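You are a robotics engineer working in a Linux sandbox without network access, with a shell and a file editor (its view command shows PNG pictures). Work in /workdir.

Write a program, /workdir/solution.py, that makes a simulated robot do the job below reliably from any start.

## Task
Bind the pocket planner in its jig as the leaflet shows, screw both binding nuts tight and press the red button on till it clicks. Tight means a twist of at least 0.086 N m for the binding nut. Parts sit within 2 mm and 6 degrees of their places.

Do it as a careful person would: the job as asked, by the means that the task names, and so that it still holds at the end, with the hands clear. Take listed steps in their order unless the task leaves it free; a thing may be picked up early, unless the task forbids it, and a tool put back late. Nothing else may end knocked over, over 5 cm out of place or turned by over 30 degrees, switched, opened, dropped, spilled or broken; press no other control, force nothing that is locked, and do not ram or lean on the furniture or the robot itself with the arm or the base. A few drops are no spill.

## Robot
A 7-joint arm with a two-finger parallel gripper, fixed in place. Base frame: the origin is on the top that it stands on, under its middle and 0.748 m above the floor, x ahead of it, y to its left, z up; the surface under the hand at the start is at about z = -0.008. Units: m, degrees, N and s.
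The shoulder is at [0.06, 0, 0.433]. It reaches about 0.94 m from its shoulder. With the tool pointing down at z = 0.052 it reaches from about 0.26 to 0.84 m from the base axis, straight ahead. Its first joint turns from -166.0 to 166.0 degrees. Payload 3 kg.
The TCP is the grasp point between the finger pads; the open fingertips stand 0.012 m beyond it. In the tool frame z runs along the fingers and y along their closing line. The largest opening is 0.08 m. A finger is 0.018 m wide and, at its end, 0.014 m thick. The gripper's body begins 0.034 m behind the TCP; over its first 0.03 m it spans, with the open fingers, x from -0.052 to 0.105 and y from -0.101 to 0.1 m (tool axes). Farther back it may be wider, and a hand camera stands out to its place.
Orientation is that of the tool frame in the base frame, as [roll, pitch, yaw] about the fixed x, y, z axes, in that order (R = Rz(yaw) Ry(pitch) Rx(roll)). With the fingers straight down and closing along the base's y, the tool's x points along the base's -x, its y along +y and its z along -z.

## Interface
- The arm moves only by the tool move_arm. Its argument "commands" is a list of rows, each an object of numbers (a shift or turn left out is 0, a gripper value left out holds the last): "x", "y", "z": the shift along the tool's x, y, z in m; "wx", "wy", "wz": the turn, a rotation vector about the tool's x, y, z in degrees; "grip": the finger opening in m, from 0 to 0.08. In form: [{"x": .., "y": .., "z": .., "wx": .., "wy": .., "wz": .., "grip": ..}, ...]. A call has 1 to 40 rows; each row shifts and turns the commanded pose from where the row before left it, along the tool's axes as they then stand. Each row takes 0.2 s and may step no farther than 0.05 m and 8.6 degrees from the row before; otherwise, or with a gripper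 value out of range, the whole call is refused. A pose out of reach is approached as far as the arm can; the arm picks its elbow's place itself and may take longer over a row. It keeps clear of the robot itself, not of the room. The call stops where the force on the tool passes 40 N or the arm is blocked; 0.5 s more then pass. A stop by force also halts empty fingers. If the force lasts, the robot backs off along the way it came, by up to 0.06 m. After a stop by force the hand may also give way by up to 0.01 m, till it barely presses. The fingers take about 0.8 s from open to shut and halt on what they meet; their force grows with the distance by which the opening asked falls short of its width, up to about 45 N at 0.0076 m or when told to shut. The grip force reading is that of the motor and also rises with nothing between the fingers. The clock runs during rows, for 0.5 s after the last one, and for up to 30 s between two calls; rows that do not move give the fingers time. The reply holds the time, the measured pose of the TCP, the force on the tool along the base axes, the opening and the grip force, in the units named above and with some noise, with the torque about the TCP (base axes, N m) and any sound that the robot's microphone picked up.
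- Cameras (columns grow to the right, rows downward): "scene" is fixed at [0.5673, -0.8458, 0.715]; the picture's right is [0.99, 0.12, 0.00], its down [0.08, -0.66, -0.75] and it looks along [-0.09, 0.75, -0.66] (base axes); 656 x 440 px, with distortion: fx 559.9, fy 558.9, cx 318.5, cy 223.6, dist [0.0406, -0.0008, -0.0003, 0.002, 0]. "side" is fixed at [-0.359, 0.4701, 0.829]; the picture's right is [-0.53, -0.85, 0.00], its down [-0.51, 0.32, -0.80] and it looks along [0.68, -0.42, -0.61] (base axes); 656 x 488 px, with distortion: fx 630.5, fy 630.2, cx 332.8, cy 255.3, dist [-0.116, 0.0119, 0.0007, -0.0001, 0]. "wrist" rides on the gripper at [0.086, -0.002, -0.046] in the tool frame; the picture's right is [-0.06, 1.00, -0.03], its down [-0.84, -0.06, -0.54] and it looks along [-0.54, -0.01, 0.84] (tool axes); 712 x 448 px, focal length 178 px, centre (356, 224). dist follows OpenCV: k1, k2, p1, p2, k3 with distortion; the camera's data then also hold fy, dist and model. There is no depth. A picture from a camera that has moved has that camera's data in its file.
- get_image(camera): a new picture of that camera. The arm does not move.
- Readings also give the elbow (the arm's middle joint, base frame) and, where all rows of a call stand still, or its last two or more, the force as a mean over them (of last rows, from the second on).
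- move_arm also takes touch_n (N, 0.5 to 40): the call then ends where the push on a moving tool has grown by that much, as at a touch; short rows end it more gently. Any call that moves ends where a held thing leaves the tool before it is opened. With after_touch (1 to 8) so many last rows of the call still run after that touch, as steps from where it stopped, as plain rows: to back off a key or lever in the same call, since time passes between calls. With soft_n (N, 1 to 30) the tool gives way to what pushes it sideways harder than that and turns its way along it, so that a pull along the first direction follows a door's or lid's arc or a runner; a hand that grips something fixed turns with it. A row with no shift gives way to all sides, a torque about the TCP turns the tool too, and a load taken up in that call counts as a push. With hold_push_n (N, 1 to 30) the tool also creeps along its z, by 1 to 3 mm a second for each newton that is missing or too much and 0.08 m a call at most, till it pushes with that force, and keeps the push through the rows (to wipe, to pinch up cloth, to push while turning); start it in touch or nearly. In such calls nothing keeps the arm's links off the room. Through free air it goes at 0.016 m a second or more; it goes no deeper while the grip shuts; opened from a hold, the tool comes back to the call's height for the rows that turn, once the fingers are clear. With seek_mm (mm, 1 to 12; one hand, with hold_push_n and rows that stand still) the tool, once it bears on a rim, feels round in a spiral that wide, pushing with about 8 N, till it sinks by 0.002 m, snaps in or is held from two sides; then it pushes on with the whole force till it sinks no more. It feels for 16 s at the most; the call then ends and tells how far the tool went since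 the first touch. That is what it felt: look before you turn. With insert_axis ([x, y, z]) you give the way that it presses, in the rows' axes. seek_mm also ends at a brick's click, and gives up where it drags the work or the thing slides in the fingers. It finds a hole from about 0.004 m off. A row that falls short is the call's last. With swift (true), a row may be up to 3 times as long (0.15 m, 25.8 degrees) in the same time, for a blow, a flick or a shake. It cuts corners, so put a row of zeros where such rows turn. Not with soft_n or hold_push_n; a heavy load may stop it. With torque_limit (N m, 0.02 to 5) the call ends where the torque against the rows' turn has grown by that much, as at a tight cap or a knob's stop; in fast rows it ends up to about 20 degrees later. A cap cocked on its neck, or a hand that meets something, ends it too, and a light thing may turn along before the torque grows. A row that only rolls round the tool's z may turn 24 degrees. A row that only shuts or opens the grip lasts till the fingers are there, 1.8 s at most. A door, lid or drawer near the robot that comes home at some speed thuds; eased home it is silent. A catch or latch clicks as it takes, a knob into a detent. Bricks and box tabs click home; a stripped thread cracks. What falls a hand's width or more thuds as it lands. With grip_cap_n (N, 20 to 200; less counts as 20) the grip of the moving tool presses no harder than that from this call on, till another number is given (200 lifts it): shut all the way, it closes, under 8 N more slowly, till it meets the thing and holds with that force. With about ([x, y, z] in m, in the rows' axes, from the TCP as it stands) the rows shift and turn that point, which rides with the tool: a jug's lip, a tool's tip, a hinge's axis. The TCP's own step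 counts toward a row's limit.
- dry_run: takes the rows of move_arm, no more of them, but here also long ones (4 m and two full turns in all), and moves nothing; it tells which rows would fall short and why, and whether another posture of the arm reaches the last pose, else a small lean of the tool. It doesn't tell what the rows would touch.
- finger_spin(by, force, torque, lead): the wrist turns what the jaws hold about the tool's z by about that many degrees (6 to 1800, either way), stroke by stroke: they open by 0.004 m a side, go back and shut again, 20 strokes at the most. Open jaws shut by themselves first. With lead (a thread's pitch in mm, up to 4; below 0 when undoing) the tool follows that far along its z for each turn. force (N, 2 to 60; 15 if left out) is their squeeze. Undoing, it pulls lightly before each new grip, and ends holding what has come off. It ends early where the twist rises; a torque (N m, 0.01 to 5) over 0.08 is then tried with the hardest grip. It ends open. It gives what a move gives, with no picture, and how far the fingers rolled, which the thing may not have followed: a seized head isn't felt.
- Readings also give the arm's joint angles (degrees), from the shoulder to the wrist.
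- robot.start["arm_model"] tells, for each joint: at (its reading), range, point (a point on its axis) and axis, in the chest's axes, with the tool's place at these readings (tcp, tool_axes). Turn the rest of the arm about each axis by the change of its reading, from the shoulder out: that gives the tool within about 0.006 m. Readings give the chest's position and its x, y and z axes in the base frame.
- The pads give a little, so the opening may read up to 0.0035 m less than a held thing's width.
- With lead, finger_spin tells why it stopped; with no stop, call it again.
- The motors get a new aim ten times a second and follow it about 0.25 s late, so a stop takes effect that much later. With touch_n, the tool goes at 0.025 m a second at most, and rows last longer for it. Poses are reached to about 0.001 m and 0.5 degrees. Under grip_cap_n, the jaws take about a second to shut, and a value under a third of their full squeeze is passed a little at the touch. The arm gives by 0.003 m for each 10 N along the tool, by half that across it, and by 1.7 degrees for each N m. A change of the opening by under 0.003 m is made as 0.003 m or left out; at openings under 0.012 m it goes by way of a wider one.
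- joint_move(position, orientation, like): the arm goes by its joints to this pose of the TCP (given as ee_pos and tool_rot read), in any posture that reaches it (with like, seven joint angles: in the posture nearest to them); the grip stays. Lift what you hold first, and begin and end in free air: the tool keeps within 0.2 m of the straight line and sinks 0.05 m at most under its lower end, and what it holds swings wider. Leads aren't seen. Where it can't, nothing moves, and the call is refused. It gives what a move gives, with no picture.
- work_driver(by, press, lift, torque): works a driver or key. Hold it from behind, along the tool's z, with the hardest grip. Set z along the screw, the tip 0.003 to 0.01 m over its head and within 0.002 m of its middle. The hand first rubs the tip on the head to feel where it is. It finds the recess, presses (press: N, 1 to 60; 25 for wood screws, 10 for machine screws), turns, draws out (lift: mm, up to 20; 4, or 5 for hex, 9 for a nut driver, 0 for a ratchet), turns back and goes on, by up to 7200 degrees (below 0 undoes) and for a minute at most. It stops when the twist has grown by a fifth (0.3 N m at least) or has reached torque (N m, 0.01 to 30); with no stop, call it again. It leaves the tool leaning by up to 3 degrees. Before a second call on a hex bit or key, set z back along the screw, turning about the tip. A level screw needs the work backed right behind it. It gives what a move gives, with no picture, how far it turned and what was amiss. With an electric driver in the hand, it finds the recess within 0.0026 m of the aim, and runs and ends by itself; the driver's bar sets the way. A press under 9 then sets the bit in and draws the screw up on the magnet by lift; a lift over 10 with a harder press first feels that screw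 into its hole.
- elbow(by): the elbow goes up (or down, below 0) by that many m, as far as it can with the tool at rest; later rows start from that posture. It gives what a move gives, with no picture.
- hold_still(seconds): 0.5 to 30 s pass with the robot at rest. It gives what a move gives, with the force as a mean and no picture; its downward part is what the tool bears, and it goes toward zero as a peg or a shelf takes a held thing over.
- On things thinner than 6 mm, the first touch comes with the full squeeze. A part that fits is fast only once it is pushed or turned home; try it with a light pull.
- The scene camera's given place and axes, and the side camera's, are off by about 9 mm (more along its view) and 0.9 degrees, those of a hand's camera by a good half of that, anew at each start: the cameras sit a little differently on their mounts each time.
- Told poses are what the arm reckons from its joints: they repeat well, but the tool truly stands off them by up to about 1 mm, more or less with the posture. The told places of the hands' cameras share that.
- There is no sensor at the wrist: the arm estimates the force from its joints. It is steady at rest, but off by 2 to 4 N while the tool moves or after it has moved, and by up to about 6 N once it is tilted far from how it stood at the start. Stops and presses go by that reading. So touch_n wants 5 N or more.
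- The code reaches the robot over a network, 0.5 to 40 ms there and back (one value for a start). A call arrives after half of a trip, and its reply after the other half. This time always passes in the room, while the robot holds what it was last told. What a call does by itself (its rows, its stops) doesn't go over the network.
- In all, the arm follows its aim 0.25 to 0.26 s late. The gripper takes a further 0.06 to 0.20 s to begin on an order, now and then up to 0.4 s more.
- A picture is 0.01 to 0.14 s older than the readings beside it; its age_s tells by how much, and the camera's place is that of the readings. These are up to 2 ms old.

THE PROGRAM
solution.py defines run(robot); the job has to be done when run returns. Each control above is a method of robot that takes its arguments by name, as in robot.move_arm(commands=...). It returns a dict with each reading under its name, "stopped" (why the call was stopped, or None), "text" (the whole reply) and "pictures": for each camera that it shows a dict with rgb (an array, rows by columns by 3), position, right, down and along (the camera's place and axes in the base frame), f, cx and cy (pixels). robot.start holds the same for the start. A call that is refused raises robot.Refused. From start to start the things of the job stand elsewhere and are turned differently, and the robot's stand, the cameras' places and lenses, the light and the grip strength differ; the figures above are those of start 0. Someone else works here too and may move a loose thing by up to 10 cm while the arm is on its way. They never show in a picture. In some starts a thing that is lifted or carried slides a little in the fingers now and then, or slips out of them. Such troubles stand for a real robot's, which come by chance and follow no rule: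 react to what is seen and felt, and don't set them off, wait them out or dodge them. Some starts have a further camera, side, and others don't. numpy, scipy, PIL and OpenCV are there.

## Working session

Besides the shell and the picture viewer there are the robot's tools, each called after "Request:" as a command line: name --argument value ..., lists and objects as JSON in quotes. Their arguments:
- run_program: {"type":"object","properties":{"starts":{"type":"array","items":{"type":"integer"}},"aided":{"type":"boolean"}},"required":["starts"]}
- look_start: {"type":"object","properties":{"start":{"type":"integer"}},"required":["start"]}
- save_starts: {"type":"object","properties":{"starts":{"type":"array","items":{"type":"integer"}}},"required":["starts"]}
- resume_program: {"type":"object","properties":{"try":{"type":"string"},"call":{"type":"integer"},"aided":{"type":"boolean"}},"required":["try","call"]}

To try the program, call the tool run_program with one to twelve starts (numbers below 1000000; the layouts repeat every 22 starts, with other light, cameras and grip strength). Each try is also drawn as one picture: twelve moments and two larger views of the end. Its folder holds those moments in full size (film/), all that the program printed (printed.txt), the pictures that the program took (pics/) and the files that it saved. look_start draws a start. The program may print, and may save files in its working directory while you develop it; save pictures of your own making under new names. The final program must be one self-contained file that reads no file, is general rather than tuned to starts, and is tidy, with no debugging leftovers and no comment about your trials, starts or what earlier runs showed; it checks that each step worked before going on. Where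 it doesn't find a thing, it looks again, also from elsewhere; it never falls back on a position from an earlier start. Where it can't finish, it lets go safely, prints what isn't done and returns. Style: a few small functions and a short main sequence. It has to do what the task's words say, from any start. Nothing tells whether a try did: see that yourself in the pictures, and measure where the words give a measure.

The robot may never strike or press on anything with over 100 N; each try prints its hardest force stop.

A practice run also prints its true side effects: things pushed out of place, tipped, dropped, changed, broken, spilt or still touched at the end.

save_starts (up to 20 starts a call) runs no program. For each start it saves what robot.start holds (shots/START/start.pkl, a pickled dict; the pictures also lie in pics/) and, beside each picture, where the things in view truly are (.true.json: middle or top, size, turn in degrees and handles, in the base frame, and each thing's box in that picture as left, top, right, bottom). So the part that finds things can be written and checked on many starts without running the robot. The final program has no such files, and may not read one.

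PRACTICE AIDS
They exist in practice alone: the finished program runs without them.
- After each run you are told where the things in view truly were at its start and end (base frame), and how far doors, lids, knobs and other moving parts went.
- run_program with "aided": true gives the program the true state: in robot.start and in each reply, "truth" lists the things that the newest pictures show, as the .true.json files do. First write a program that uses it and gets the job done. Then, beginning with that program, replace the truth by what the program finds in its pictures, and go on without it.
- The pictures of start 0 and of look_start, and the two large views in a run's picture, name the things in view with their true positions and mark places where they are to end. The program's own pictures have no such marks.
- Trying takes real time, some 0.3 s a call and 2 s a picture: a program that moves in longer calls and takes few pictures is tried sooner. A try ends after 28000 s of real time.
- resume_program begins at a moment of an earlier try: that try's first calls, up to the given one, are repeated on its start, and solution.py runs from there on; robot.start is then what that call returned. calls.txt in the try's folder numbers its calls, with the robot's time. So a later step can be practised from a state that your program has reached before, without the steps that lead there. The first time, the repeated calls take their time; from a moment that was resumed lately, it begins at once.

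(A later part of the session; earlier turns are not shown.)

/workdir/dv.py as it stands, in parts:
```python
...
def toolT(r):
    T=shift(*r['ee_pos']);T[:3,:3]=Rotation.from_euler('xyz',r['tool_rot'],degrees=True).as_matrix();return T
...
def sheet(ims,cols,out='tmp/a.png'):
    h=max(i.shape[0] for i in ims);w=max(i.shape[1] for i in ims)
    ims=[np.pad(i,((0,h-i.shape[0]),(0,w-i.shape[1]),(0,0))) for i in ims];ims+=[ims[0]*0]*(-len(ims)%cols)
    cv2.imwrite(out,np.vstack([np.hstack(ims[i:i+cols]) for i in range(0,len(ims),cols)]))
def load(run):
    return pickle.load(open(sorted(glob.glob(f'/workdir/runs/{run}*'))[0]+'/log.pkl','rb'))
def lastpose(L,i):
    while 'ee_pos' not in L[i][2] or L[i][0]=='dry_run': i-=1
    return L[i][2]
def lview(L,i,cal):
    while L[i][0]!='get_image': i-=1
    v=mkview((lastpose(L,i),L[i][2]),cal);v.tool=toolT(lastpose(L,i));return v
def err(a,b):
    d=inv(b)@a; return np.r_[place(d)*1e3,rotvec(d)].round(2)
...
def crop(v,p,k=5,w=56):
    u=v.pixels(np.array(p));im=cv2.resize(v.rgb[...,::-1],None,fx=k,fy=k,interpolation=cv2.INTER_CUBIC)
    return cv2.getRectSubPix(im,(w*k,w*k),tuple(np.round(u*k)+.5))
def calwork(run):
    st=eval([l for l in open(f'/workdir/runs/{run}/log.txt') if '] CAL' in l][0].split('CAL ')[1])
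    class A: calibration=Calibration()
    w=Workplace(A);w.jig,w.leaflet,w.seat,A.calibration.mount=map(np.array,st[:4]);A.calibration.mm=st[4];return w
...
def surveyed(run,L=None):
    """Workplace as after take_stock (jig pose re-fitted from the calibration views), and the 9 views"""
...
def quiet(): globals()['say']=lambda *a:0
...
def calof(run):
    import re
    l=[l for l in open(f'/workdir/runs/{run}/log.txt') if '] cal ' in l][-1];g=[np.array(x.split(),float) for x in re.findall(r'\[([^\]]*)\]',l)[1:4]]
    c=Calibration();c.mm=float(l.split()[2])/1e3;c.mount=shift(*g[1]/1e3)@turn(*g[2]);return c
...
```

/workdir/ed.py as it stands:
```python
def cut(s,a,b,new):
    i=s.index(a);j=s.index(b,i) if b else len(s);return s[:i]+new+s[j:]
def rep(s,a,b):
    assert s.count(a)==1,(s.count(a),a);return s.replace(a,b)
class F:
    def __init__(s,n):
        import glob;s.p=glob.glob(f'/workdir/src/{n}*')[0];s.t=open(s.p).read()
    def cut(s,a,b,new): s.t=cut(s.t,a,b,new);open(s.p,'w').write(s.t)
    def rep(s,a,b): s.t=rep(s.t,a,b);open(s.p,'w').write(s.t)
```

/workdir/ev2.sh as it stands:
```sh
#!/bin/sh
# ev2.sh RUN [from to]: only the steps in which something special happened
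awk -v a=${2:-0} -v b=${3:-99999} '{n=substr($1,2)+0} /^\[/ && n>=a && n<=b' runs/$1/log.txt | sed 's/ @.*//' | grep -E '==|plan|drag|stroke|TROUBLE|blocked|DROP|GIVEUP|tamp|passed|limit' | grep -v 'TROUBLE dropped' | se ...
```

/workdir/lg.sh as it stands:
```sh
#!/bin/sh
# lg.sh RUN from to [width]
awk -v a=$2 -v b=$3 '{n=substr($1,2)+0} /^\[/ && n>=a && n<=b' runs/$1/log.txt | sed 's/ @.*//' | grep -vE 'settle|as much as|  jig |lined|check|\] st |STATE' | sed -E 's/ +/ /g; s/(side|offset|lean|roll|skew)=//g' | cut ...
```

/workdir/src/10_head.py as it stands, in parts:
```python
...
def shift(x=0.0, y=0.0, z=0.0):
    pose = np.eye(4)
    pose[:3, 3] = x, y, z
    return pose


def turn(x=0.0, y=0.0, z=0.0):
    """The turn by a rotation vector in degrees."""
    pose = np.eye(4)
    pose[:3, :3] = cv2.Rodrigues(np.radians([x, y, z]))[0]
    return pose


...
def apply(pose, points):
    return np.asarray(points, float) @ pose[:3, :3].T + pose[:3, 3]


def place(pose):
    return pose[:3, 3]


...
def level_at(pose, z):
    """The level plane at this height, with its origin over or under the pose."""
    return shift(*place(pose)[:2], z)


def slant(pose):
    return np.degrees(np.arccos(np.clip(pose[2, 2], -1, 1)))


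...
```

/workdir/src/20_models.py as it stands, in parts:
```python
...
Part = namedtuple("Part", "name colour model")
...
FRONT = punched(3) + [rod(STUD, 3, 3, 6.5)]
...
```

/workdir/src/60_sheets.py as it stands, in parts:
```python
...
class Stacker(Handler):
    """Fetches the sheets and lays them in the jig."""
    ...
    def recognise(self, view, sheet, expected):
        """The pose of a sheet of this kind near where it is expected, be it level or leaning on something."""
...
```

Request:
run_program --starts '[145,161,162,163,164,165,176,177,179,180,181,167]'

```text
start 145: the program ran to its end; ended at 1604 s after 857 calls; force stops 0; side effects: none; picture: runs/043_start145/film.png
truly, at the start (base frame, m): binding jig middle [0.523, 0.24, 0.006], turned -4.0 degrees; back cover middle [0.363, 0.123, 0.026], turned -178.0 degrees; page block middle [0.823, 0.101, 0.008], turned -166.0 degrees; pink divider middle [0.744, 0.235, 0.007], turned 165.0 degrees; page block middle [0.261, 0.304, 0.008], turned -4.0 degrees; purple divider middle [0.651, 0.1, 0.007], turned -2.0 degrees; page block middle [0.35, 0.298, 0.008], turned 173.0 degrees; green divider middle [0.652, 0.228, 0.007], turned -172.0 degrees; page block middle [0.172, 0.173, 0.008], turned -10.0 degrees; yellow divider middle [0.827, 0.233, 0.007], turned -2.0 degrees; page block middle [0.26, 0.171, 0.008], turned 178.0 degrees; orange divider middle [0.734, 0.094, 0.007], turned -169.0 degrees; front cover middle [0.175, 0.307, 0.009], turned -178.0 degrees; binding nut middle [0.445, 0.083, 0.004], turned 105.0 degrees; binding nut middle [0.512, 0.084, 0.004], turned 175.0 degrees; cover button middle [0.555, 0.098, 0.003], turned 119.0 degrees
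truly, at the end (base frame, m): binding jig middle [0.524, 0.241, 0.006], turned -4.0 degrees; back cover middle [0.524, 0.241, 0.037], turned -4.0 degrees; page block middle [0.524, 0.242, 0.033], turned -4.0 degrees; pink divider middle [0.523, 0.238, 0.025], turned -4.0 degrees; page block middle [0.523, 0.242, 0.027], turned -3.0 degrees; purple divider middle [0.523, 0.238, 0.03], turned -3.0 degrees; page block middle [0.523, 0.241, 0.022], turned -4.0 degrees; green divider middle [0.523, 0.238, 0.035], turned -4.0 degrees; page block middle [0.523, 0.242, 0.043], turned -3.0 degrees; yellow divider middle [0.523, 0.238, 0.041], turned -4.0 degrees; page block middle [0.523, 0.242, 0.038], turned -4.0 degrees; orange divider middle [0.523, 0.238, 0.046], turned -4.0 degrees; front cover middle [0.523, 0.242, 0.05], turned -4.0 degrees; binding nut middle [0.504, 0.214, 0.055], turned 107.0 degrees; binding nut middle [0.508, 0.271, 0.055], turned 159.0 degrees; cover button middle [0.535, 0.241, 0.054], turned 117.0 degrees
binding nut: the fingers missed the binding nut
The planner is bound.

start 161: the program ran to its end; ended at 1240 s after 585 calls; force stops 0; side effects: none; picture: runs/043_start161/film.png
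truly, at the start (base frame, m): binding jig middle [0.533, -0.07, 0.011], turned -56.0 degrees; back cover middle [0.317, -0.105, 0.026], turned 166.0 degrees; page block middle [0.673, -0.405, 0.012], turned -55.0 degrees; pink divider middle [0.649, -0.198, 0.011], turned 123.0 degrees; page block middle [0.369, 0.102, 0.012], turned -54.0 degrees; purple divider middle [0.61, -0.35, 0.011], turned -39.0 degrees; page block middle [0.44, 0.049, 0.012], turned 140.0 degrees; green divider middle [0.552, -0.291, 0.011], turned -39.0 degrees; page block middle [0.225, 0.055, 0.012], turned 140.0 degrees; yellow divider middle [0.706, -0.247, 0.011], turned 130.0 degrees; page block middle [0.289, 0.006, 0.012], turned 134.0 degrees; orange divider middle [0.767, -0.309, 0.011], turned 157.0 degrees; front cover middle [0.306, 0.155, 0.014], turned -47.0 degrees; binding nut middle [0.389, -0.138, 0.009], turned -22.0 degrees; binding nut middle [0.449, -0.186, 0.009], turned -131.0 degrees; cover button middle [0.403, -0.175, 0.008], turned 134.0 degrees
truly, at the end (base frame, m): binding jig middle [0.532, -0.07, 0.011], turned -56.0 degrees; back cover middle [0.532, -0.07, 0.043], turned -56.0 degrees; page block middle [0.532, -0.069, 0.038], turned -57.0 degrees; pink divider middle [0.529, -0.072, 0.03], turned -56.0 degrees; page block middle [0.532, -0.069, 0.033], turned -56.0 degrees; purple divider middle [0.529, -0.072, 0.035], turned -56.0 degrees; page block middle [0.532, -0.07, 0.027], turned -56.0 degrees; green divider middle [0.528, -0.072, 0.041], turned -56.0 degrees; page block middle [0.532, -0.069, 0.049], turned -56.0 degrees; yellow divider middle [0.529, -0.072, 0.046], turned -56.0 degrees; page block middle [0.532, -0.069, 0.044],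 turned -56.0 degrees; orange divider middle [0.528, -0.072, 0.052], turned -56.0 degrees; front cover middle [0.532, -0.07, 0.055], turned -56.0 degrees; binding nut middle [0.497, -0.071, 0.061], turned 82.0 degrees; binding nut middle [0.546, -0.038, 0.061], turned -26.0 degrees; cover button middle [0.539, -0.08, 0.06], turned 116.0 degrees
The planner is bound.

start 162: the program ran to its end; ended at 1536 s after 805 calls; force stops 0; side effects: none; picture: runs/043_start162/film.png
truly, at the start (base frame, m): binding jig middle [0.358, -0.243, 0.015], turned -97.0 degrees; back cover middle [0.243, -0.081, 0.035], turned -136.0 degrees; page block middle [0.386, 0.081, 0.016], turned 102.0 degrees; pink divider middle [0.204, -0.468, 0.015], turned -88.0 degrees; page block middle [0.376, -0.001, 0.016], turned 100.0 degrees; purple divider middle [0.347, -0.459, 0.015], turned -97.0 degrees; page block middle [0.369, -0.091, 0.016], turned 82.0 degrees; green divider middle [0.343, -0.549, 0.015], turned 107.0 degrees; page block middle [0.218, -0.549, 0.016], turned 79.0 degrees; yellow divider middle [0.205, -0.379, 0.015], turned -88.0 degrees; page block middle [0.244, 0.018, 0.016], turned -88.0 degrees; orange divider middle [0.338, -0.38, 0.015], turned -80.0 degrees; front cover middle [0.255, 0.092, 0.017], turned -82.0 degrees; binding nut middle [0.152, -0.205, 0.012], turned 84.0 degrees; binding nut middle [0.154, -0.282, 0.012], turned 90.0 degrees; cover button middle [0.177, -0.253, 0.011], turned 112.0 degrees
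truly, at the end (base frame, m): binding jig middle [0.358, -0.243, 0.015], turned -97.0 degrees; back cover middle [0.358, -0.243, 0.047], turned -96.0 degrees; page block middle [0.358, -0.243, 0.042], turned -96.0 degrees; pink divider middle [0.354, -0.242, 0.034], turned -96.0 degrees; page block middle [0.358, -0.243, 0.036], turned -96.0 degrees; purple divider middle [0.354, -0.242, 0.039], turned -96.0 degrees; page block middle [0.358, -0.243, 0.031], turned -96.0 degrees; green divider middle [0.354, -0.242, 0.045], turned -96.0 degrees; page block middle [0.358, -0.243, 0.047], turned -96.0 degrees; yellow divider middle [0.354, -0.243, 0.05], turned -96.0 degrees; page block middle [0.357, -0.243, 0.053], turned -96.0 degrees; orange divider middle [0.355, -0.243, 0.056], turned -97.0 degrees; front cover middle [0.358, -0.243, 0.059], turned -96.0 degrees; binding nut middle [0.331, -0.221, 0.065], turned 123.0 degrees; binding nut middle [0.39, -0.227, 0.065], turned -94.0 degrees; cover button middle [0.357, -0.255, 0.064], turned 94.0 degrees
page block: it slipped out of the fingers
page block: it slipped out of the fingers
green divider: it slipped out of the fingers
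green divider: the fingers missed the green divider
page block: it slipped out of the fingers
front cover: it slipped out of the fingers
The planner is bound.

start 163: the program ran to its end; ended at 1371 s after 674 calls; force stops 0; side effects: none; picture: runs/043_start163/film.png
truly, at the start (base frame, m): binding jig middle [0.362, 0.383, 0.012], turned 16.0 degrees; back cover middle [0.201, 0.297, 0.032], turned -147.0 degrees; page block middle [0.019, 0.421, 0.015], turned 15.0 degrees; pink divider middle [0.661, 0.475, 0.013], turned -154.0 degrees; page block middle [0.106, 0.425, 0.015], turned 5.0 degrees; purple divider middle [0.517, 0.302, 0.013], turned -164.0 degrees; page block middle [0.187, 0.434, 0.015], turned -167.0 degrees; green divider middle [0.49, 0.44, 0.013], turned -171.0 degrees; page block middle [0.025, 0.283, 0.015], turned -157.0 degrees; yellow divider middle [0.573, 0.453, 0.013], turned -160.0 degrees; page block middle [0.688, 0.34, 0.015], turned 162.0 degrees; orange divider middle [0.609, 0.312, 0.013], turned 160.0 degrees; front cover middle [0.116, 0.289, 0.016], turned 19.0 degrees; binding nut middle [0.33, 0.243, 0.01], turned -111.0 degrees; binding nut middle [0.408, 0.241, 0.01], turned -118.0 degrees; cover button middle [0.361, 0.233, 0.009], turned 73.0 degrees
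truly, at the end (base frame, m): binding jig middle [0.362, 0.382, 0.012], turned 16.0 degrees; back cover middle [0.362, 0.382, 0.042], turned 16.0 degrees; page block middle [0.362, 0.382, 0.043], turned 15.0 degrees; pink divider middle [0.363, 0.379, 0.03], turned 16.0 degrees; page block middle [0.362, 0.382, 0.032], turned 16.0 degrees; purple divider middle [0.363, 0.378, 0.035], turned 15.0 degrees; page block middle [0.362, 0.382, 0.027], turned 16.0 degrees; green divider middle [0.363, 0.379, 0.04], turned 15.0 degrees; page block middle [0.362, 0.383, 0.048], turned 16.0 degrees; yellow divider middle [0.364, 0.379, 0.045], turned 16.0 degrees; page block middle [0.362, 0.382, 0.038], turned 15.0 degrees; orange divider middle [0.363, 0.379, 0.051], turned 15.0 degrees; front cover middle [0.363, 0.382, 0.054], turned 16.0 degrees; binding nut middle [0.353, 0.351, 0.059], turned 116.0 degrees; binding nut middle [0.338, 0.404, 0.059], turned -14.0 degrees; cover button middle [0.374, 0.385, 0.058], turned 84.0 degrees
The planner is bound.

start 164: the program ran to its end; ended at 1255 s after 609 calls; force stops 0; side effects: none; picture: runs/043_start164/film.png
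truly, at the start (base frame, m): binding jig middle [0.471, 0.315, 0.012], turned -2.0 degrees; back cover middle [0.346, 0.139, 0.023], turned -173.0 degrees; page block middle [0.153, 0.385, 0.012], turned -15.0 degrees; pink divider middle [0.806, 0.314, 0.011], turned 174.0 degrees; page block middle [0.795, 0.177, 0.012], turned 152.0 degrees; purple divider middle [0.616, 0.188, 0.011], turned -26.0 degrees; page block middle [0.325, 0.363, 0.012], turned 20.0 degrees; green divider middle [0.631, 0.325, 0.011], turned 27.0 degrees; page block middle [0.131, 0.25, 0.012], turned -178.0 degrees; yellow divider middle [0.722, 0.321, 0.011], turned -179.0 degrees; page block middle [0.221, 0.236, 0.012], turned 171.0 degrees; orange divider middle [0.703, 0.183, 0.011], turned -23.0 degrees; front cover middle [0.236, 0.371, 0.014], turned 178.0 degrees; binding nut middle [0.431, 0.138, 0.009], turned 25.0 degrees; binding nut middle [0.526, 0.13, 0.009], turned 153.0 degrees; cover button middle [0.495, 0.135, 0.008], turned 135.0 degrees
truly, at the end (base frame, m): binding jig middle [0.47, 0.315, 0.012], turned -2.0 degrees; back cover middle [0.47, 0.315, 0.045], turned -2.0 degrees; page block middle [0.47, 0.315, 0.034], turned -2.0 degrees; pink divider middle [0.47, 0.31, 0.032], turned -2.0 degrees; page block middle [0.47, 0.315, 0.04], turned -2.0 degrees; purple divider middle [0.47, 0.311, 0.037], turned -2.0 degrees; page block middle [0.47, 0.315, 0.029], turned -2.0 degrees; green divider middle [0.47, 0.311, 0.043], turned -2.0 degrees; page block middle [0.47, 0.315, 0.052], turned -2.0 degrees; yellow divider middle [0.47, 0.31, 0.049], turned -2.0 degrees; page block middle [0.47, 0.315, 0.046], turned -2.0 degrees; orange divider middle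 [0.47, 0.31, 0.055], turned -2.0 degrees; front cover middle [0.47, 0.315, 0.059], turned -2.0 degrees; binding nut middle [0.449, 0.284, 0.064], turned -87.0 degrees; binding nut middle [0.452, 0.347, 0.064], turned -149.0 degrees; cover button middle [0.482, 0.315, 0.063], turned -47.0 degrees
The planner is bound.

start 165: the program ran to its end; ended at 1257 s after 602 calls; force stops 0; side effects: none; picture: runs/043_start165/film.png
truly, at the start (base frame, m): binding jig middle [0.432, -0.097, 0.011], turned -157.0 degrees; back cover middle [0.505, 0.1, 0.03], turned 37.0 degrees; page block middle [0.713, 0.132, 0.011], turned -154.0 degrees; pink divider middle [0.259, -0.264, 0.01], turned -160.0 degrees; page block middle [0.658, 0.073, 0.011], turned -152.0 degrees; purple divider middle [0.321, -0.211, 0.01], turned -155.0 degrees; page block middle [0.598, 0.012, 0.011], turned -139.0 degrees; green divider middle [0.173, -0.16, 0.01], turned 46.0 degrees; page block middle [0.112, -0.218, 0.011], turned 29.0 degrees; yellow divider middle [0.243, -0.108, 0.01], turned 41.0 degrees; page block middle [0.561, 0.165, 0.011], turned -140.0 degrees; orange divider middle [0.19, -0.316, 0.01], turned 26.0 degrees; front cover middle [0.62, 0.216, 0.012], turned 33.0 degrees; binding nut middle [0.351, 0.078, 0.008], turned 2.0 degrees; binding nut middle [0.321, 0.048, 0.008], turned 88.0 degrees; cover button middle [0.301, 0.01, 0.007], turned -25.0 degrees
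truly, at the end (base frame, m): binding jig middle [0.431, -0.097, 0.011], turned -157.0 degrees; back cover middle [0.431, -0.098, 0.044], turned -156.0 degrees; page block middle [0.431, -0.097, 0.044], turned -156.0 degrees; pink divider middle [0.429, -0.094, 0.03], turned -156.0 degrees; page block middle [0.431, -0.097, 0.033], turned -156.0 degrees; purple divider middle [0.429, -0.093, 0.036], turned -156.0 degrees; page block middle [0.431, -0.097, 0.027], turned -156.0 degrees; green divider middle [0.429, -0.094, 0.042], turned -156.0 degrees; page block middle [0.431, -0.097, 0.05], turned -156.0 degrees; yellow divider middle [0.429, -0.093, 0.047], turned -156.0 degrees; page block middle [0.431, -0.097, 0.039], turned -157.0 degrees; orange divider middle [0.43, -0.093, 0.053], turned -156.0 degrees; front cover middle [0.431, -0.097, 0.057], turned -156.0 degrees; binding nut middle [0.437, -0.062, 0.062], turned 74.0 degrees; binding nut middle [0.461, -0.118, 0.062], turned -8.0 degrees; cover button middle [0.42, -0.102, 0.061], turned -91.0 degrees
The planner is bound.

start 176: the program ran to its end; ended at 1230 s after 607 calls; force stops 0; side effects: none; picture: runs/043_start176/film.png
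truly, at the start (base frame, m): binding jig middle [0.551, -0.026, 0.008], turned 133.0 degrees; back cover middle [0.308, -0.072, 0.025], turned 53.0 degrees; page block middle [0.742, -0.358, 0.011], turned 9.0 degrees; pink divider middle [0.805, -0.227, 0.009], turned 124.0 degrees; page block middle [0.387, 0.143, 0.011], turned -52.0 degrees; purple divider middle [0.721, -0.189, 0.009], turned 145.0 degrees; page block middle [0.457, 0.074, 0.011], turned -54.0 degrees; green divider middle [0.646, -0.144, 0.009], turned 151.0 degrees; page block middle [0.32, 0.198, 0.011], turned -53.0 degrees; yellow divider middle [0.654, -0.32, 0.009], turned 175.0 degrees; page block middle [0.214, 0.089, 0.011], turned -51.0 degrees; orange divider middle [0.573, -0.269, 0.009], turned 143.0 degrees; front cover middle [0.282, 0.034, 0.012], turned 122.0 degrees; binding nut middle [0.403, -0.189, 0.005], turned 105.0 degrees; binding nut middle [0.479, -0.206, 0.005], turned 70.0 degrees; cover button middle [0.435, -0.199, 0.004], turned 132.0 degrees
truly, at the end (base frame, m): binding jig middle [0.55, -0.026, 0.008], turned 133.0 degrees; back cover middle [0.551, -0.026, 0.04], turned -47.0 degrees; page block middle [0.551, -0.026, 0.04], turned -47.0 degrees; pink divider middle [0.548, -0.029, 0.027], turned -47.0 degrees; page block middle [0.551, -0.026, 0.029], turned -47.0 degrees; purple divider middle [0.548, -0.029, 0.032], turned -47.0 degrees; page block middle [0.551, -0.026, 0.024], turned -47.0 degrees; green divider middle [0.547, -0.029, 0.037], turned -47.0 degrees; page block middle [0.55, -0.026, 0.035], turned -47.0 degrees; yellow divider middle [0.547, -0.029, 0.043], turned -47.0 degrees; page block middle [0.55, -0.027, 0.046], turned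 -47.0 degrees; orange divider middle [0.548, -0.029, 0.048], turned -47.0 degrees; front cover middle [0.55, -0.027, 0.052], turned -47.0 degrees; binding nut middle [0.559, 0.007, 0.057], turned -16.0 degrees; binding nut middle [0.516, -0.033, 0.057], turned 115.0 degrees; cover button middle [0.558, -0.035, 0.057], turned -65.0 degrees
The planner is bound.

start 177: the program ran to its end; ended at 1252 s after 622 calls; force stops 0; side effects: none; picture: runs/043_start177/film.png
truly, at the start (base frame, m): binding jig middle [0.524, -0.124, 0.011], turned 130.0 degrees; back cover middle [0.264, -0.076, 0.027], turned 119.0 degrees; page block middle [0.34, 0.17, 0.012], turned 114.0 degrees; pink divider middle [0.568, -0.367, 0.01], turned -51.0 degrees; page block middle [0.384, 0.092, 0.012], turned 117.0 degrees; purple divider middle [0.508, -0.302, 0.01], turned 132.0 degrees; page block middle [0.629, -0.431, 0.012], turned -53.0 degrees; green divider middle [0.672, -0.285, 0.01], turned -67.0 degrees; page block middle [0.227, 0.094, 0.012], turned 120.0 degrees; yellow divider middle [0.621, -0.212, 0.01], turned -73.0 degrees; page block middle [0.438, 0.028, 0.012], turned 122.0 degrees; orange divider middle [0.732, -0.347, 0.01], turned -72.0 degrees; front cover middle [0.271, 0.021, 0.013], turned -54.0 degrees; binding nut middle [0.336, -0.19, 0.007], turned -145.0 degrees; binding nut middle [0.372, -0.254, 0.007], turned 0.0 degrees; cover button middle [0.401, -0.275, 0.006], turned -33.0 degrees
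truly, at the end (base frame, m): binding jig middle [0.523, -0.124, 0.011], turned 130.0 degrees; back cover middle [0.524, -0.124, 0.044], turned -49.0 degrees; pink divider middle [0.52, -0.127, 0.03], turned -49.0 degrees; page block middle [0.524, -0.124, 0.033], turned -49.0 degrees; purple divider middle [0.521, -0.127, 0.036], turned -49.0 degrees; page block middle [0.524, -0.124, 0.039], turned -49.0 degrees; green divider middle [0.52, -0.127, 0.042], turned -49.0 degrees; page block middle [0.524, -0.124, 0.05], turned -48.0 degrees; yellow divider middle [0.52, -0.127, 0.048], turned -48.0 degrees; page block middle [0.524, -0.124, 0.028], turned -49.0 degrees; orange divider middle [0.52, -0.127, 0.053], turned -49.0 degrees; front cover middle [0.523, -0.124, 0.057], turned -49.0 degrees; binding nut middle [0.487, -0.13, 0.063], turned -108.0 degrees; binding nut middle [0.534, -0.089, 0.063], turned 67.0 degrees; cover button middle [0.532, -0.133, 0.062], turned 146.0 degrees; planner leaflet middle [0.7, 0.009, 0.133], turned -50.0 degrees
The planner is bound.

start 179: the program ran to its end; ended at 1377 s after 617 calls; force stops 0; side effects: none; picture: runs/043_start179/film.png
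truly, at the start (base frame, m): binding jig middle [0.386, 0.349, 0.016], turned 3.0 degrees; back cover middle [0.25, 0.186, 0.031], turned 162.0 degrees; page block middle [0.064, 0.397, 0.018], turned -14.0 degrees; pink divider middle [0.53, 0.234, 0.017], turned -175.0 degrees; page block middle [0.152, 0.394, 0.018], turned 163.0 degrees; purple divider middle [0.599, 0.381, 0.017], turned 28.0 degrees; page block middle [0.706, 0.251, 0.018], turned 12.0 degrees; green divider middle [0.512, 0.378, 0.017], turned 9.0 degrees; page block middle [0.057, 0.258, 0.018], turned -171.0 degrees; yellow divider middle [0.697, 0.392, 0.017], turned -140.0 degrees; page block middle [0.155, 0.251, 0.018], turned 172.0 degrees; orange divider middle [0.621, 0.243, 0.017], turned -161.0 degrees; front cover middle [0.241, 0.401, 0.019], turned 155.0 degrees; binding nut middle [0.357, 0.185, 0.014], turned -23.0 degrees; binding nut middle [0.406, 0.201, 0.014], turned 7.0 degrees; cover button middle [0.438, 0.184, 0.013], turned -97.0 degrees
truly, at the end (base frame, m): binding jig middle [0.387, 0.348, 0.016], turned 3.0 degrees; back cover middle [0.386, 0.348, 0.048], turned 3.0 degrees; page block middle [0.386, 0.349, 0.038], turned 3.0 degrees; pink divider middle [0.387, 0.344, 0.035], turned 2.0 degrees; page block middle [0.386, 0.348, 0.032], turned 3.0 degrees; purple divider middle [0.386, 0.344, 0.041], turned 2.0 degrees; page block middle [0.386, 0.348, 0.043], turned 2.0 degrees; green divider middle [0.386, 0.344, 0.046], turned 2.0 degrees; page block middle [0.387, 0.348, 0.054], turned 3.0 degrees; yellow divider middle [0.386, 0.344, 0.052], turned 3.0 degrees; page block middle [0.387, 0.348, 0.049], turned 3.0 degrees; orange divider middle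 [0.387, 0.344, 0.057], turned 3.0 degrees; front cover middle [0.387, 0.348, 0.061], turned 3.0 degrees; binding nut middle [0.369, 0.317, 0.066], turned -161.0 degrees; binding nut middle [0.366, 0.377, 0.066], turned -161.0 degrees; cover button middle [0.399, 0.349, 0.065], turned 82.0 degrees
The planner is bound.

start 180: the program ran to its end; ended at 2361 s after 982 calls; force stops 0; side effects: none; picture: runs/043_start180/film.png
truly, at the start (base frame, m): binding jig middle [0.45, 0.393, 0.008], turned 5.0 degrees; back cover middle [0.328, 0.251, 0.028], turned -84.0 degrees; page block middle [0.125, 0.4, 0.008], turned 16.0 degrees; pink divider middle [0.602, 0.411, 0.007], turned -180.0 degrees; page block middle [0.14, 0.271, 0.008], turned 6.0 degrees; purple divider middle [0.624, 0.266, 0.007], turned -9.0 degrees; page block middle [0.298, 0.417, 0.008], turned 12.0 degrees; green divider middle [0.704, 0.284, 0.007], turned -6.0 degrees; page block middle [0.789, 0.299, 0.008], turned 8.0 degrees; yellow divider middle [0.773, 0.432, 0.007], turned -176.0 degrees; page block middle [0.226, 0.274, 0.008], turned -175.0 degrees; orange divider middle [0.691, 0.422, 0.007], turned -167.0 degrees; front cover middle [0.213, 0.406, 0.009], turned -2.0 degrees; binding nut middle [0.422, 0.23, 0.004], turned -16.0 degrees; binding nut middle [0.55, 0.246, -0.004], turned 129.0 degrees; cover button middle [0.495, 0.213, 0.003], turned -151.0 degrees
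truly, at the end (base frame, m): binding jig middle [0.45, 0.393, 0.008], turned 5.0 degrees; back cover middle [0.451, 0.393, 0.041], turned 5.0 degrees; page block middle [0.45, 0.393, 0.036], turned 5.0 degrees; pink divider middle [0.451, 0.389, 0.028], turned 5.0 degrees; page block middle [0.451, 0.392, 0.048], turned 5.0 degrees; purple divider middle [0.451, 0.39, 0.033], turned 6.0 degrees; page block middle [0.451, 0.393, 0.025], turned 5.0 degrees; green divider middle [0.451, 0.389, 0.039], turned 5.0 degrees; page block middle [0.45, 0.393, 0.042], turned 5.0 degrees; yellow divider middle [0.451, 0.389, 0.045], turned 5.0 degrees; page block middle [0.451, 0.393, 0.031], turned 5.0 degrees; orange divider middle [0.451, 0.389, 0.051], turned 5.0 degrees; front cover middle [0.45, 0.393, 0.055], turned 5.0 degrees; binding nut middle [0.434, 0.36, 0.06], turned -54.0 degrees; binding nut middle [0.429, 0.422, 0.06], turned -48.0 degrees; cover button middle [0.463, 0.394, 0.059], turned 35.0 degrees
page block: it slipped out of the fingers
front cover: it slipped out of the fingers
front cover: the front cover is not to be seen
front cover: the front cover is not to be seen
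front cover: the front cover is not to be seen
The planner is bound.

start 181: the program ran to its end; ended at 1234 s after 585 calls; force stops 0; side effects: none; picture: runs/043_start181/film.png
truly, at the start (base frame, m): binding jig middle [0.334, -0.434, 0.011], turned -103.0 degrees; back cover middle [0.244, -0.27, 0.031], turned 95.0 degrees; page block middle [0.217, -0.762, 0.011], turned 115.0 degrees; pink divider middle [0.194, -0.596, 0.01], turned 92.0 degrees; page block middle [0.377, -0.172, 0.011], turned 88.0 degrees; purple divider middle [0.327, -0.579, 0.01], turned -104.0 degrees; page block middle [0.382, -0.259, 0.011], turned 104.0 degrees; green divider middle [0.204, -0.677, 0.01], turned 107.0 degrees; page block middle [0.228, -0.101, 0.011], turned 99.0 degrees; yellow divider middle [0.34, -0.665, 0.01], turned -92.0 degrees; page block middle [0.364, -0.087, 0.011], turned 98.0 degrees; orange divider middle [0.346, -0.754, 0.01], turned 102.0 degrees; front cover middle [0.238, -0.189, 0.013], turned 106.0 degrees; binding nut middle [0.152, -0.365, 0.007], turned -30.0 degrees; binding nut middle [0.171, -0.395, 0.007], turned 171.0 degrees; cover button middle [0.148, -0.444, 0.006], turned -173.0 degrees
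truly, at the end (base frame, m): binding jig middle [0.334, -0.434, 0.011], turned -103.0 degrees; back cover middle [0.334, -0.435, 0.045], turned -103.0 degrees; page block middle [0.335, -0.435, 0.046], turned -103.0 degrees; pink divider middle [0.331, -0.434, 0.031], turned -102.0 degrees; page block middle [0.335, -0.435, 0.034], turned -103.0 degrees; purple divider middle [0.331, -0.434, 0.037], turned -103.0 degrees; page block middle [0.335, -0.435, 0.028], turned -103.0 degrees; green divider middle [0.331, -0.434, 0.043], turned -103.0 degrees; page block middle [0.335, -0.434, 0.051], turned -103.0 degrees; yellow divider middle [0.331, -0.434, 0.049], turned -103.0 degrees; page block middle [0.335, -0.435, 0.04], turned -103.0 degrees; orange divider middle [0.331, -0.434, 0.054], turned -102.0 degrees; front cover middle [0.335, -0.434, 0.059], turned -102.0 degrees; binding nut middle [0.308, -0.408, 0.064], turned -1.0 degrees; binding nut middle [0.37, -0.423, 0.064], turned 17.0 degrees; cover button middle [0.332, -0.447, 0.063], turned -2.0 degrees
The planner is bound.

start 167: the program ran to its end; ended at 1391 s after 695 calls; force stops 0; side effects: none; picture: runs/043_start167/film.png
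truly, at the start (base frame, m): binding jig middle [0.523, 0.241, 0.006], turned -4.0 degrees; back cover middle [0.363, 0.123, 0.026], turned -178.0 degrees; page block middle [0.823, 0.101, 0.008], turned -166.0 degrees; pink divider middle [0.744, 0.235, 0.007], turned 165.0 degrees; page block middle [0.261, 0.304, 0.008], turned -4.0 degrees; purple divider middle [0.651, 0.1, 0.007], turned -2.0 degrees; page block middle [0.35, 0.298, 0.008], turned 173.0 degrees; green divider middle [0.652, 0.229, 0.007], turned -172.0 degrees; page block middle [0.172, 0.173, 0.008], turned -10.0 degrees; yellow divider middle [0.827, 0.234, 0.007], turned -2.0 degrees; page block middle [0.26, 0.171, 0.008], turned 178.0 degrees; orange divider middle [0.734, 0.094, 0.007], turned -169.0 degrees; front cover middle [0.175, 0.307, 0.009], turned -178.0 degrees; binding nut middle [0.445, 0.083, 0.004], turned 105.0 degrees; binding nut middle [0.512, 0.084, 0.004], turned 175.0 degrees; cover button middle [0.555, 0.098, 0.003], turned 120.0 degrees
truly, at the end (base frame, m): binding jig middle [0.523, 0.241, 0.006], turned -4.0 degrees; back cover middle [0.524, 0.241, 0.037], turned -4.0 degrees; page block middle [0.524, 0.241, 0.033], turned -4.0 degrees; pink divider middle [0.523, 0.236, 0.025], turned -4.0 degrees; page block middle [0.524, 0.241, 0.027], turned -4.0 degrees; purple divider middle [0.523, 0.237, 0.03], turned -4.0 degrees; page block middle [0.524, 0.241, 0.022], turned -4.0 degrees; green divider middle [0.523, 0.237, 0.035], turned -4.0 degrees; page block middle [0.524, 0.241, 0.043], turned -4.0 degrees; yellow divider middle [0.523, 0.236, 0.041], turned -5.0 degrees; page block middle [0.524, 0.241, 0.038], turned -4.0 degrees; orange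 divider middle [0.523, 0.237, 0.046], turned -3.0 degrees; front cover middle [0.523, 0.24, 0.05], turned -4.0 degrees; binding nut middle [0.504, 0.214, 0.055], turned 106.0 degrees; binding nut middle [0.508, 0.271, 0.055], turned -1.0 degrees; cover button middle [0.535, 0.24, 0.054], turned 120.0 degrees
page block: it slipped out of the fingers
The planner is bound.
```

```bash
cd /workdir && cp -r src old/src_043 && ./ev2.sh 043_start180 | cut -c1-300; ./ev2.sh 043_start162 | cut -c1-300; grep -n "== front" runs/043_start180/log.txt; a=$(grep "== front" runs/043_start180/log.txt | head -1 | sed 's/\[\([0-9]*\).*/\1/'); ./lg.sh 043_start180 $a 800 | grep -v tray | head -90
```

```text
[118] == page block; plan (spot=(0,0,0),width=56,-90,0,0) 2 r32 t[0 0] z15 ; TROUBLE it slipped out of the fingers
[294] == yellow divider; plan (spot=(0,23,0),width=56,-90,20,0) 4 r80 t[0 -5] z13 ; drag ((0,0),(10,10),0) to [10 41 -2 -6 0 0] t[0 0] z15; stroke 30 180; plan (spot=(0,42,0),width=56,-90,20,-4) 4 r81 t[0 0] z14 ROUGH; drag ((0,0),(0,30),0) to [-15 46 -1 0 0 0] t[0 0] z16; stroke 30 180; plan (spot=
[495] == front cover; plan (spot=(0,0,0),width=56,-90,0,0) 2 r43 t[0 0] z15 ; TROUBLE it slipped out of the fingers
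[515] == front cover; TROUBLE the front cover is not to be seen
[593] == front cover; TROUBLE the front cover is not to be seen
[669] == front cover; TROUBLE the front cover is not to be seen
[737] == front cover; plan (spot=(12,0,2),width=6,-30,0,0) 2 r53 t[52 0] z44 ROUGH; plan (spot=(0,0,0),width=56,-90,0,0) 2 r48 t[0 0] z16 
[185] == page block; plan (spot=(0,0,0),width=56,-90,0,0) 2 r33 t[0 0] z16 ; TROUBLE it slipped out of the fingers
[209] == page block; plan (spot=(0,0,0),width=56,-90,0,0) 2 r36 t[0 -6] z21 ; TROUBLE it slipped out of the fingers
[278] == green divider; plan (spot=(0,0,0),width=56,-90,0,0) 2 r61 t[0 0] z17 ; TROUBLE it slipped out of the fingers
[321] == green divider; plan (spot=(0,23,0),width=56,-90,0,0) 2 r38 t[-23 0] z64 ; TROUBLE the fingers missed the green divider
[348] == green divider; plan (spot=(0,-12,0),width=56,-90,0,0) 2 r39 t[0 0] z46 ; tamp 0
[392] == page block; plan (spot=(0,0,0),width=56,-90,0,0) 2 r57 t[0 0] z16 ; TROUBLE it slipped out of the fingers
[553] == front cover; plan (spot=(0,23,0),width=56,-90,10,0) 2 r21 t[0 0] z17 ; TROUBLE it slipped out of the fingers
296:[495] == front cover @11.1m cpu 0.9m
306:[515] == front cover @11.4m cpu 0.9m
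323:[593] == front cover @17.2m cpu 4.6m
340:[669] == front cover @23.3m cpu 8.5m
355:[737] == front cover @28.3m cpu 11.6m
[495] colours ['orange']
[495] == front cover
[500] recognise 0 [(155, 0, 0)]
[502] plan Grasp(spot=(0, 0, 0), width=56, -90, 0, 0) 2 r 0.4347 tilt [-0.28 -0.07] z 15.96 
[506] hover [-0.02 -0.89 -0.42 0.17 0.49 0.05] 0.8443 0.6974
[510] STOP move_arm stopped in row 10: the held thing left the tool; the commanded pose is now the measured one [0.8, 2.3, -0.3]
[510] TROUBLE it slipped out of the fingers
[515] colours ['orange']
[515] == front cover
[520] recognise 86 []
[524] recognise 86 []
[539] recognise 86 []
[544] recognise 86 []
[548] recognise 86 []
[552] recognise 86 []
[566] recognise 86 []
[570] recognise 86 []
[574] recognise 86 []
[578] recognise 86 []
[582] recognise 86 []
[586] recognise 86 []
[586] TROUBLE the front cover is not to be seen
[593] colours ['orange']
[593] == front cover
[598] recognise 86 []
[602] recognise 86 []
[606] recognise 86 []
[610] recognise 86 []
[614] recognise 86 []
[618] recognise 86 []
[632] recognise 86 []
[636] recognise 86 []
[650] recognise 86 []
[654] recognise 86 []
[658] recognise 86 []
[662] recognise 86 []
[662] TROUBLE the front cover is not to be seen
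[669] colours ['orange']
[669] == front cover
[674] recognise 86 []
[678] recognise 86 []
[682] recognise 86 []
[686] recognise 86 []
[700] recognise 86 []
[704] recognise 86 []
[718] recognise 86 []
[722] recognise 86 []
[726] recognise 86 []
[730] recognise 86 []
[730] TROUBLE the front cover is not to be seen
[737] colours ['orange']
[737] == front cover
[742] recognise 86 []
[746] recognise 35 [(145, 10, 65)]
[752] measure [-1.53 0.57 -1.23 0.27 0.33 -0.11] 0.777 0.5063
[754] plan Grasp(spot=(12, 0, 2.5), width=6, -30, 0, 0) 2 r 0.5316 tilt [52.02 0.2 ] z 44.29 ROUGH
[755] Refused swing [48.7, 31.9, 3.7, 111.1, -2.8, 49.0, 2.0]
[756] staged [74.4, 34.5, -23.3, 110.7, 17.5, 50.6, -11.4]
[756] Refused swing [74.4, 34.5, -23.3, 110.7, 17.5, 50.6, -11.4]
[757] staged [81.1, 36.5, -30.5, 110.3, 23.3, 52.0, -15.1]
[757] Refused swing [81.1, 36.5, -30.5, 110.3, 23.3, 52.0, -15.1]
[758] staged [81.1, 36.6, -30.5, 110.3, 23.3, 52.0, -15.0]
[763] hover [ 1.28 -0.52 1.05 -0.23 -0.2 0.1 ] 0.8737 0.25
[768] held [-0.71 -1.83 0.2 -0.03 1.09 -0.05] 0.9606 0.7353
[780] recognise 0 [(165, 0, 0)]
[782] plan Grasp(spot=(0, 0, 0), width=56, -90, 0, 0) 2 r 0.48 tilt [ 0.12 -0.25] z 16.07 
[788] hover [-0.28 -0.95 -0.72 0.21 0.74 0.03] 0.9754 0.8158
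[793] held [ 0.72 0.57 -0.62 0.01 -0.58 0.34] 0.9417 0.6667
[796] held [ 0.42 0.12 -0.56 -0.01 0.05 -0.01] 0.9504 0.6882
[799] held [-0.15 -0.09 0.03 -0.01 -0.01 -0.02] 0.9339 0.6989
[800] lower left 1.351 height 31.76
```

```bash
cd /workdir && export PYTHONPATH=$PYTHONPATH:.:tmp && cat > tmp/k1.py <<'E'
from dv import *
run='043_start180';L=load(run);c=calof(run)
st=eval([l for l in open(f'runs/{run}/log.txt') if '] st ' in l][10].split('] st ')[1].split(' @')[0]);jig=np.array(st[0])
ims=[]
for i in (514,519,523,538,543,745,748,751):
    v=lview(L,i,c);im=crop(v,place(jig)+[-0.05,0,0],k=2,w=160);cv2.putText(im,str(i),(4,16),0,.6,(0,255,255),2);ims.append(im)
sheet(ims,4)
E
python3 tmp/k1.py
```

```text
(no output)
```

View /workdir/tmp/a.png

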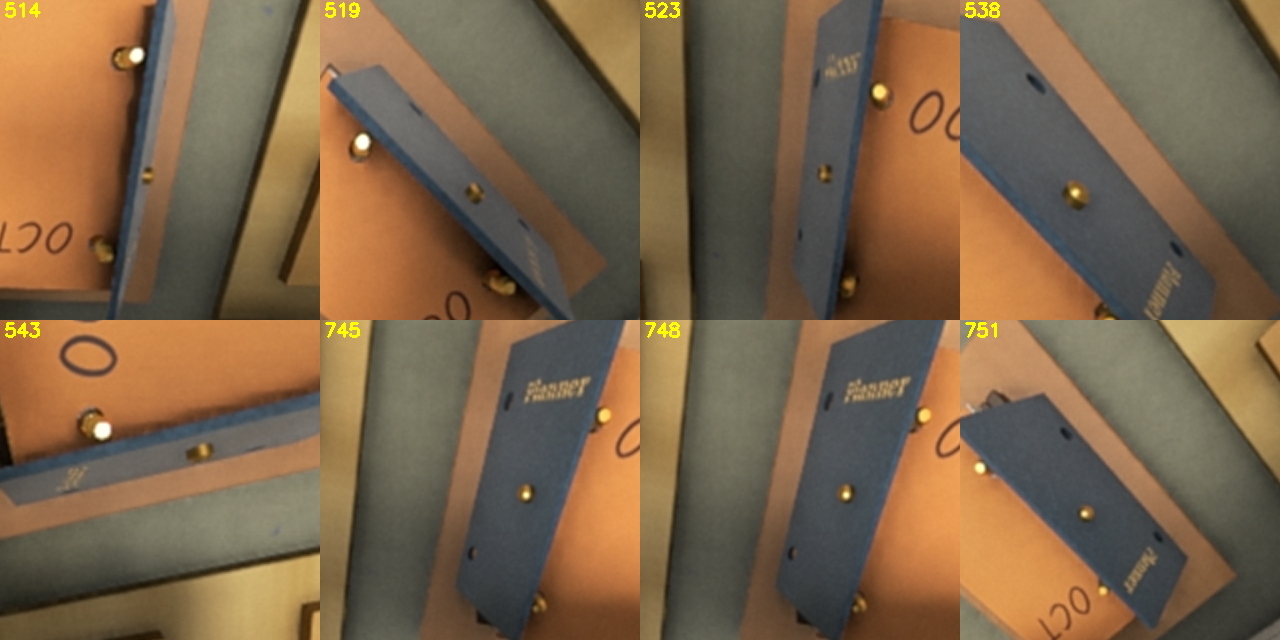

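```bash
cd /workdir && cat tmp/r6.py; cat bench.sh; cat bench*.py | head -90; cat logwrap.py
```

```text
from sim import *
from multiprocessing import Pool
cv2.setNumThreads(0)
def one(run):
    out=[];msg=[];dv.say=lambda *a:msg.append(a[1:]);seen=[]
    for s in states(run,'rec'):
        w,sh,old=restore(s);v=mkview(s['pic'],w.arm.calibration);e=s['expected']
        if any(n==s['name'] and norm(p-place(v.pose))<.004 for n,p in seen): continue
        seen.append((s['name'],place(v.pose)))
        e=next((p for c,p in w.loose if c==sh.colour and np.allclose(p,e)),e)
        t0=time.time();pose=Stacker(w).recognise(v,sh,e);t0=time.time()-t0
        T=[t for t in s['pic'][1]['truth'] if t['name']==s['name']]
        t=min(T,key=lambda t:norm((t['centre']-place(e if pose is None else pose))[:2])) if T else None
        d=norm((t['centre']-place(e))[:2]) if t else 9
        wrong=pose is not None and (t is None or norm(t['centre']-place(pose))>(.03 if sh.model is BACK else .012) or abs((heading(pose)-t['yaw']+180)%360-180)>30)
        if wrong or (pose is None and d<.13): print(run[9:],s['i'],s['name'][:5],'WRONG' if wrong else 'none',t and t['tilt'],round(d*1e3),msg[-1],round(t0),flush=True)
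        out.append(t0)
    return out
if __name__=='__main__':
    T=sum(Pool(2).map(one,[f[6:-4] for f in sorted(glob.glob('tmp/S_%s*.pkl'%''.join(sys.argv[1:])))],1),[]);print(len(T),np.percentile(T,[50,90,99,100]))
cat src/*.py bench.py logwrap.py > solution.py && python3 -c "import solution"


# ---- drop bench (development only): lets each part fall once on its way
_rng, _dropped = np.random.default_rng(), set()
_carry, _persist = Workplace.carry, Handler.persist
def _bench_persist(self, part, attempt, done):
    self.work.armed = _rng.random() < (0.5 if part.model is PAGE else 1)
    try: _persist(self, part, attempt, done)
    except Trouble as t:
        say('GIVEUP', t)
        raise
def _bench_carry(self, goal):
    if getattr(self, 'armed', 0) and apart(goal, self.jig) < 0.06:
        self.armed, arm = False, self.arm
        rows = arm.rows(self.route(arm.aim, goal), 0.04, 8)[:-1]
        k = int(_rng.integers(3, max(len(rows) - 1, 4)))
        rows = rows[:k + 2]; rows[min(k, len(rows) - 1)]['grip'] = min(arm.reply['opening'] + 0.01, 0.08)
        for first in range(0, len(rows), 40): arm.send(rows[first:first + 40])
        arm.aim = arm.pose
        say('DROP', apply(inv(self.jig), place(arm.pose)) * 1e3)
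        raise Trouble('dropped')
    _carry(self, goal)
Workplace.carry, Handler.persist = _bench_carry, _bench_persist
print = lambda *a: None


# ---- development logging (not part of the final program)
import pickle as _pk, traceback as _tb, time as _tm
_T0, _CAP = [0], 100 * 60
class _Abort(Exception): pass
np.set_printoptions(suppress=True, linewidth=200, precision=2)
_LOG, _TXT = [], []
def say(*a):
    if a[0] in ('==', 'TROUBLE', 'GIVEUP', '  drag', 'END'): a += ('@%.1fm cpu %.1fm' % ((_tm.time() - _T0[0]) / 60, _tm.process_time() / 60),)
    _TXT.append('[%d] ' % len(_LOG) + ' '.join('%.4g' % x if isinstance(x, float) else str(x) for x in a))
class _Spy:
    def __init__(s, r):
        s.r, s.start, s.Refused = r, r.start, r.Refused
        _LOG.append(('start', {}, r.start))
    def __getattr__(s, n):
        def f(**k):
            if _tm.time() - _T0[0] > _CAP or _tm.process_time() > _CAP or len(_LOG) > 3000: raise _Abort('time cap')
            o = getattr(s.r, n)(**k); _LOG.append((n, k, o))
            if o.get('stopped'): say('   STOP', n, o['stopped'][:150], o.get('ft_force'))
            if o.get('heard'): say('   SOUND', o['heard'])
            return o
        return f
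def truth_now(name, near=(0, 0, 0)):
    for n, k, o in reversed(_LOG):
        c = [t for t in o.get('truth') or [] if t['name'] == name]
        if c: return min(c, key=lambda t: norm(np.array(t['centre']) - near))
_run = run
def run(robot):
    _LOG.clear(); _TXT.clear(); _T0[0] = _tm.time()
    try: _run(_Spy(robot))
    except Exception: say(_tb.format_exc()); print(_tb.format_exc()[-300:])
    say('END')
    open('log.txt', 'w').write('\n'.join(_TXT) + '\n'); _pk.dump(_LOG, open('log.pkl', 'wb'))
def err(a, b):
    d = inv(b) @ a; return np.r_[place(d) * 1e3, rotvec(d)]
```

```bash
cd /workdir && export PYTHONPATH=$PYTHONPATH:.:tmp && df -h . | tail -1; ls runs/*/log.pkl | wc -l; cat > tmp/st1.py <<'E'
# collect views with steep sheets from aided runs
from dv import *
out=[]
for f in sorted(glob.glob('runs/0[234]*/log.pkl')):
    run=f[5:-8]
    txt=open(f'runs/{run}/log.txt').read()
    if 'TROUBLE' not in txt or '] cal ' not in txt: continue
    try: L=pickle.load(open(f,'rb'));c=calof(run)
    except Exception as e: continue
    cases={}
    for i,(n,k,o) in enumerate(L):
        if n=='get_image' and o.get('truth') and lastpose(L,i)['opening']>.07 and lastpose(L,i)['ee_pos'][2]<.25:
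            for t in o['truth']:
                if any(x in t['name'] for x in('divider','page','t cover','k cover')) and abs(t.get('tilt',0))>48:
                    jig=[u for u in o['truth'] if 'jig' in u['name']]
                    cases.setdefault(t['name'],[]).append((i,t,jig))
    for name,cs in cases.items():
        i,t,jig=cs[0]
        rel=apply(inv(shift(*jig[0]['centre'])@turn(z=jig[0]['yaw'])),t['centre'])*1e3 if jig else None
        print(run,name,len(cs),[x[0] for x in cs][:3],t['tilt'],cs[-1][1]['tilt'],rel,txt.count('DROP')+txt.count('slipped'),flush=True)
        for i,t,jig in cs[:8]: out.append((run,i,t,jig,(lastpose(L,i),L[i][2]),c.mm,c.mount))
pickle.dump(out,open('tmp/steep.pkl','wb'))
E
timeout 560 python3 tmp/st1.py; cat runs/0[234]*/log.txt | grep -cE "DROP|slipped"
```

```text
/dev/vda        252G   27G   55G  33% /
165
036_start82 back cover 30 [260, 264, 268] 84 84 [-100.386  -10.127   14.   ] 1
037_start103 page block 9 [112, 114, 116] 49 49 [-46.235   9.504  29.   ] 3
037_start88 back cover 37 [63, 67, 71] 98 98 [ 64.763 131.033  13.   ] 1
039_start128 page block 3 [122, 124, 126] 50 50 [-43.624  13.34   29.   ] 10
039_start130 back cover 67 [67, 71, 75] 100 100 [-119.594 -100.888    8.   ] 1
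310
```

```bash
cd /workdir && export PYTHONPATH=$PYTHONPATH:.:tmp && python3 - <<'E'
from ed import F
F('60').rep('''for z, tilt, yaw in product((0, 0.02, -0.02, 0.04, -0.04), (22, 45), range(0, 360, 45))]''','''for z, tilt, yaw in product((0, 0.02, -0.02, 0.04, -0.04), (22, 45, 68), range(0, 360, 45))]''')
E
cat > tmp/k2.py <<'E'
from dv import *
import dv
from multiprocessing import Pool
cv2.setNumThreads(0)
run='043_start180';L=load(run);quiet();w,V=surveyed(run,L);c=w.arm.calibration;dv.say=print
st=eval([l for l in open(f'runs/{run}/log.txt') if '] st ' in l][10].split('] st ')[1].split(' @')[0]);w.jig=np.array(st[0]);w.stack=st[5];w.loose=[]
e=level_at(toolT(L[510][2]),w.desk+.03)
def one(i):
    t=time.time();p=Stacker(w).recognise(lview(L,i,c),Part('front cover','cover',FRONT),e);print(i,p is not None and (err(p,w.jig),slant(p)),time.time()-t,flush=True)
Pool(2).map(one,(519,523,538,543,547,551,565,569,573,577,581,585),1)
E
python3 tmp/k2.py
```

```text
    recognise 27 [(130, 80, 80)]
523 (array([ -33.42,  -76.64, -105.25,  -23.09,  -78.59,   22.55]), np.float64(81.24708350263904)) 4.735003471374512
    recognise 99 [(145, 30, 65)]
519 (array([-34.28,   4.82,  18.65,  -0.35, -65.58,  -0.12]), np.float64(65.57805824401227)) 17.24008274078369
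    recognise 99 [(140, 35, 65)]
538 (array([-34.84,   5.6 ,  17.79,  -0.28, -65.64,  -0.22]), np.float64(65.64011188398814)) 20.163204193115234
    recognise 126 []
543 False 20.21196413040161
    recognise 99 [(140, 30, 65)]
547 (array([-34.64,   4.67,  18.37,  -0.15, -65.49,  -0.29]), np.float64(65.48621874025886)) 19.203885078430176
    recognise 99 [(110, 30, 60)]
551 (array([-30.66,  -1.05,  25.22,  -9.93, -61.67,  13.65]), np.float64(62.299297502566354)) 16.940330982208252
    recognise 99 [(140, 35, 65)]
565 (array([-34.89,   5.6 ,  18.34,  -0.19, -65.69,  -0.26]), np.float64(65.68946071740562)) 22.922799587249756
    recognise 75 [(115, 55, 90)]
569 (array([ -39.69,  -44.93, -128.89,  -17.36,  -89.77,   15.93]), np.float64(91.0396540819194)) 21.838043928146362
    recognise 99 [(140, 35, 65)]
573 (array([-35.07,   4.91,  18.69,  -0.37, -65.76,  -0.23]), np.float64(65.76220212089241)) 23.023247241973877
    recognise 99 [(140, 30, 65)]
581 (array([-34.66,   4.82,  18.33,  -0.07, -65.51,  -0.31]), np.float64(65.50896723295095)) 19.109495401382446
    recognise 126 []
577 False 33.936599254608154
    recognise 99 [(155, 30, 65), (105, 30, 60)]
585 (array([-34.57,   4.42,  18.42,   0.01, -65.55,  -0.4 ]), np.float64(65.5547400882788)) 17.738258123397827
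```

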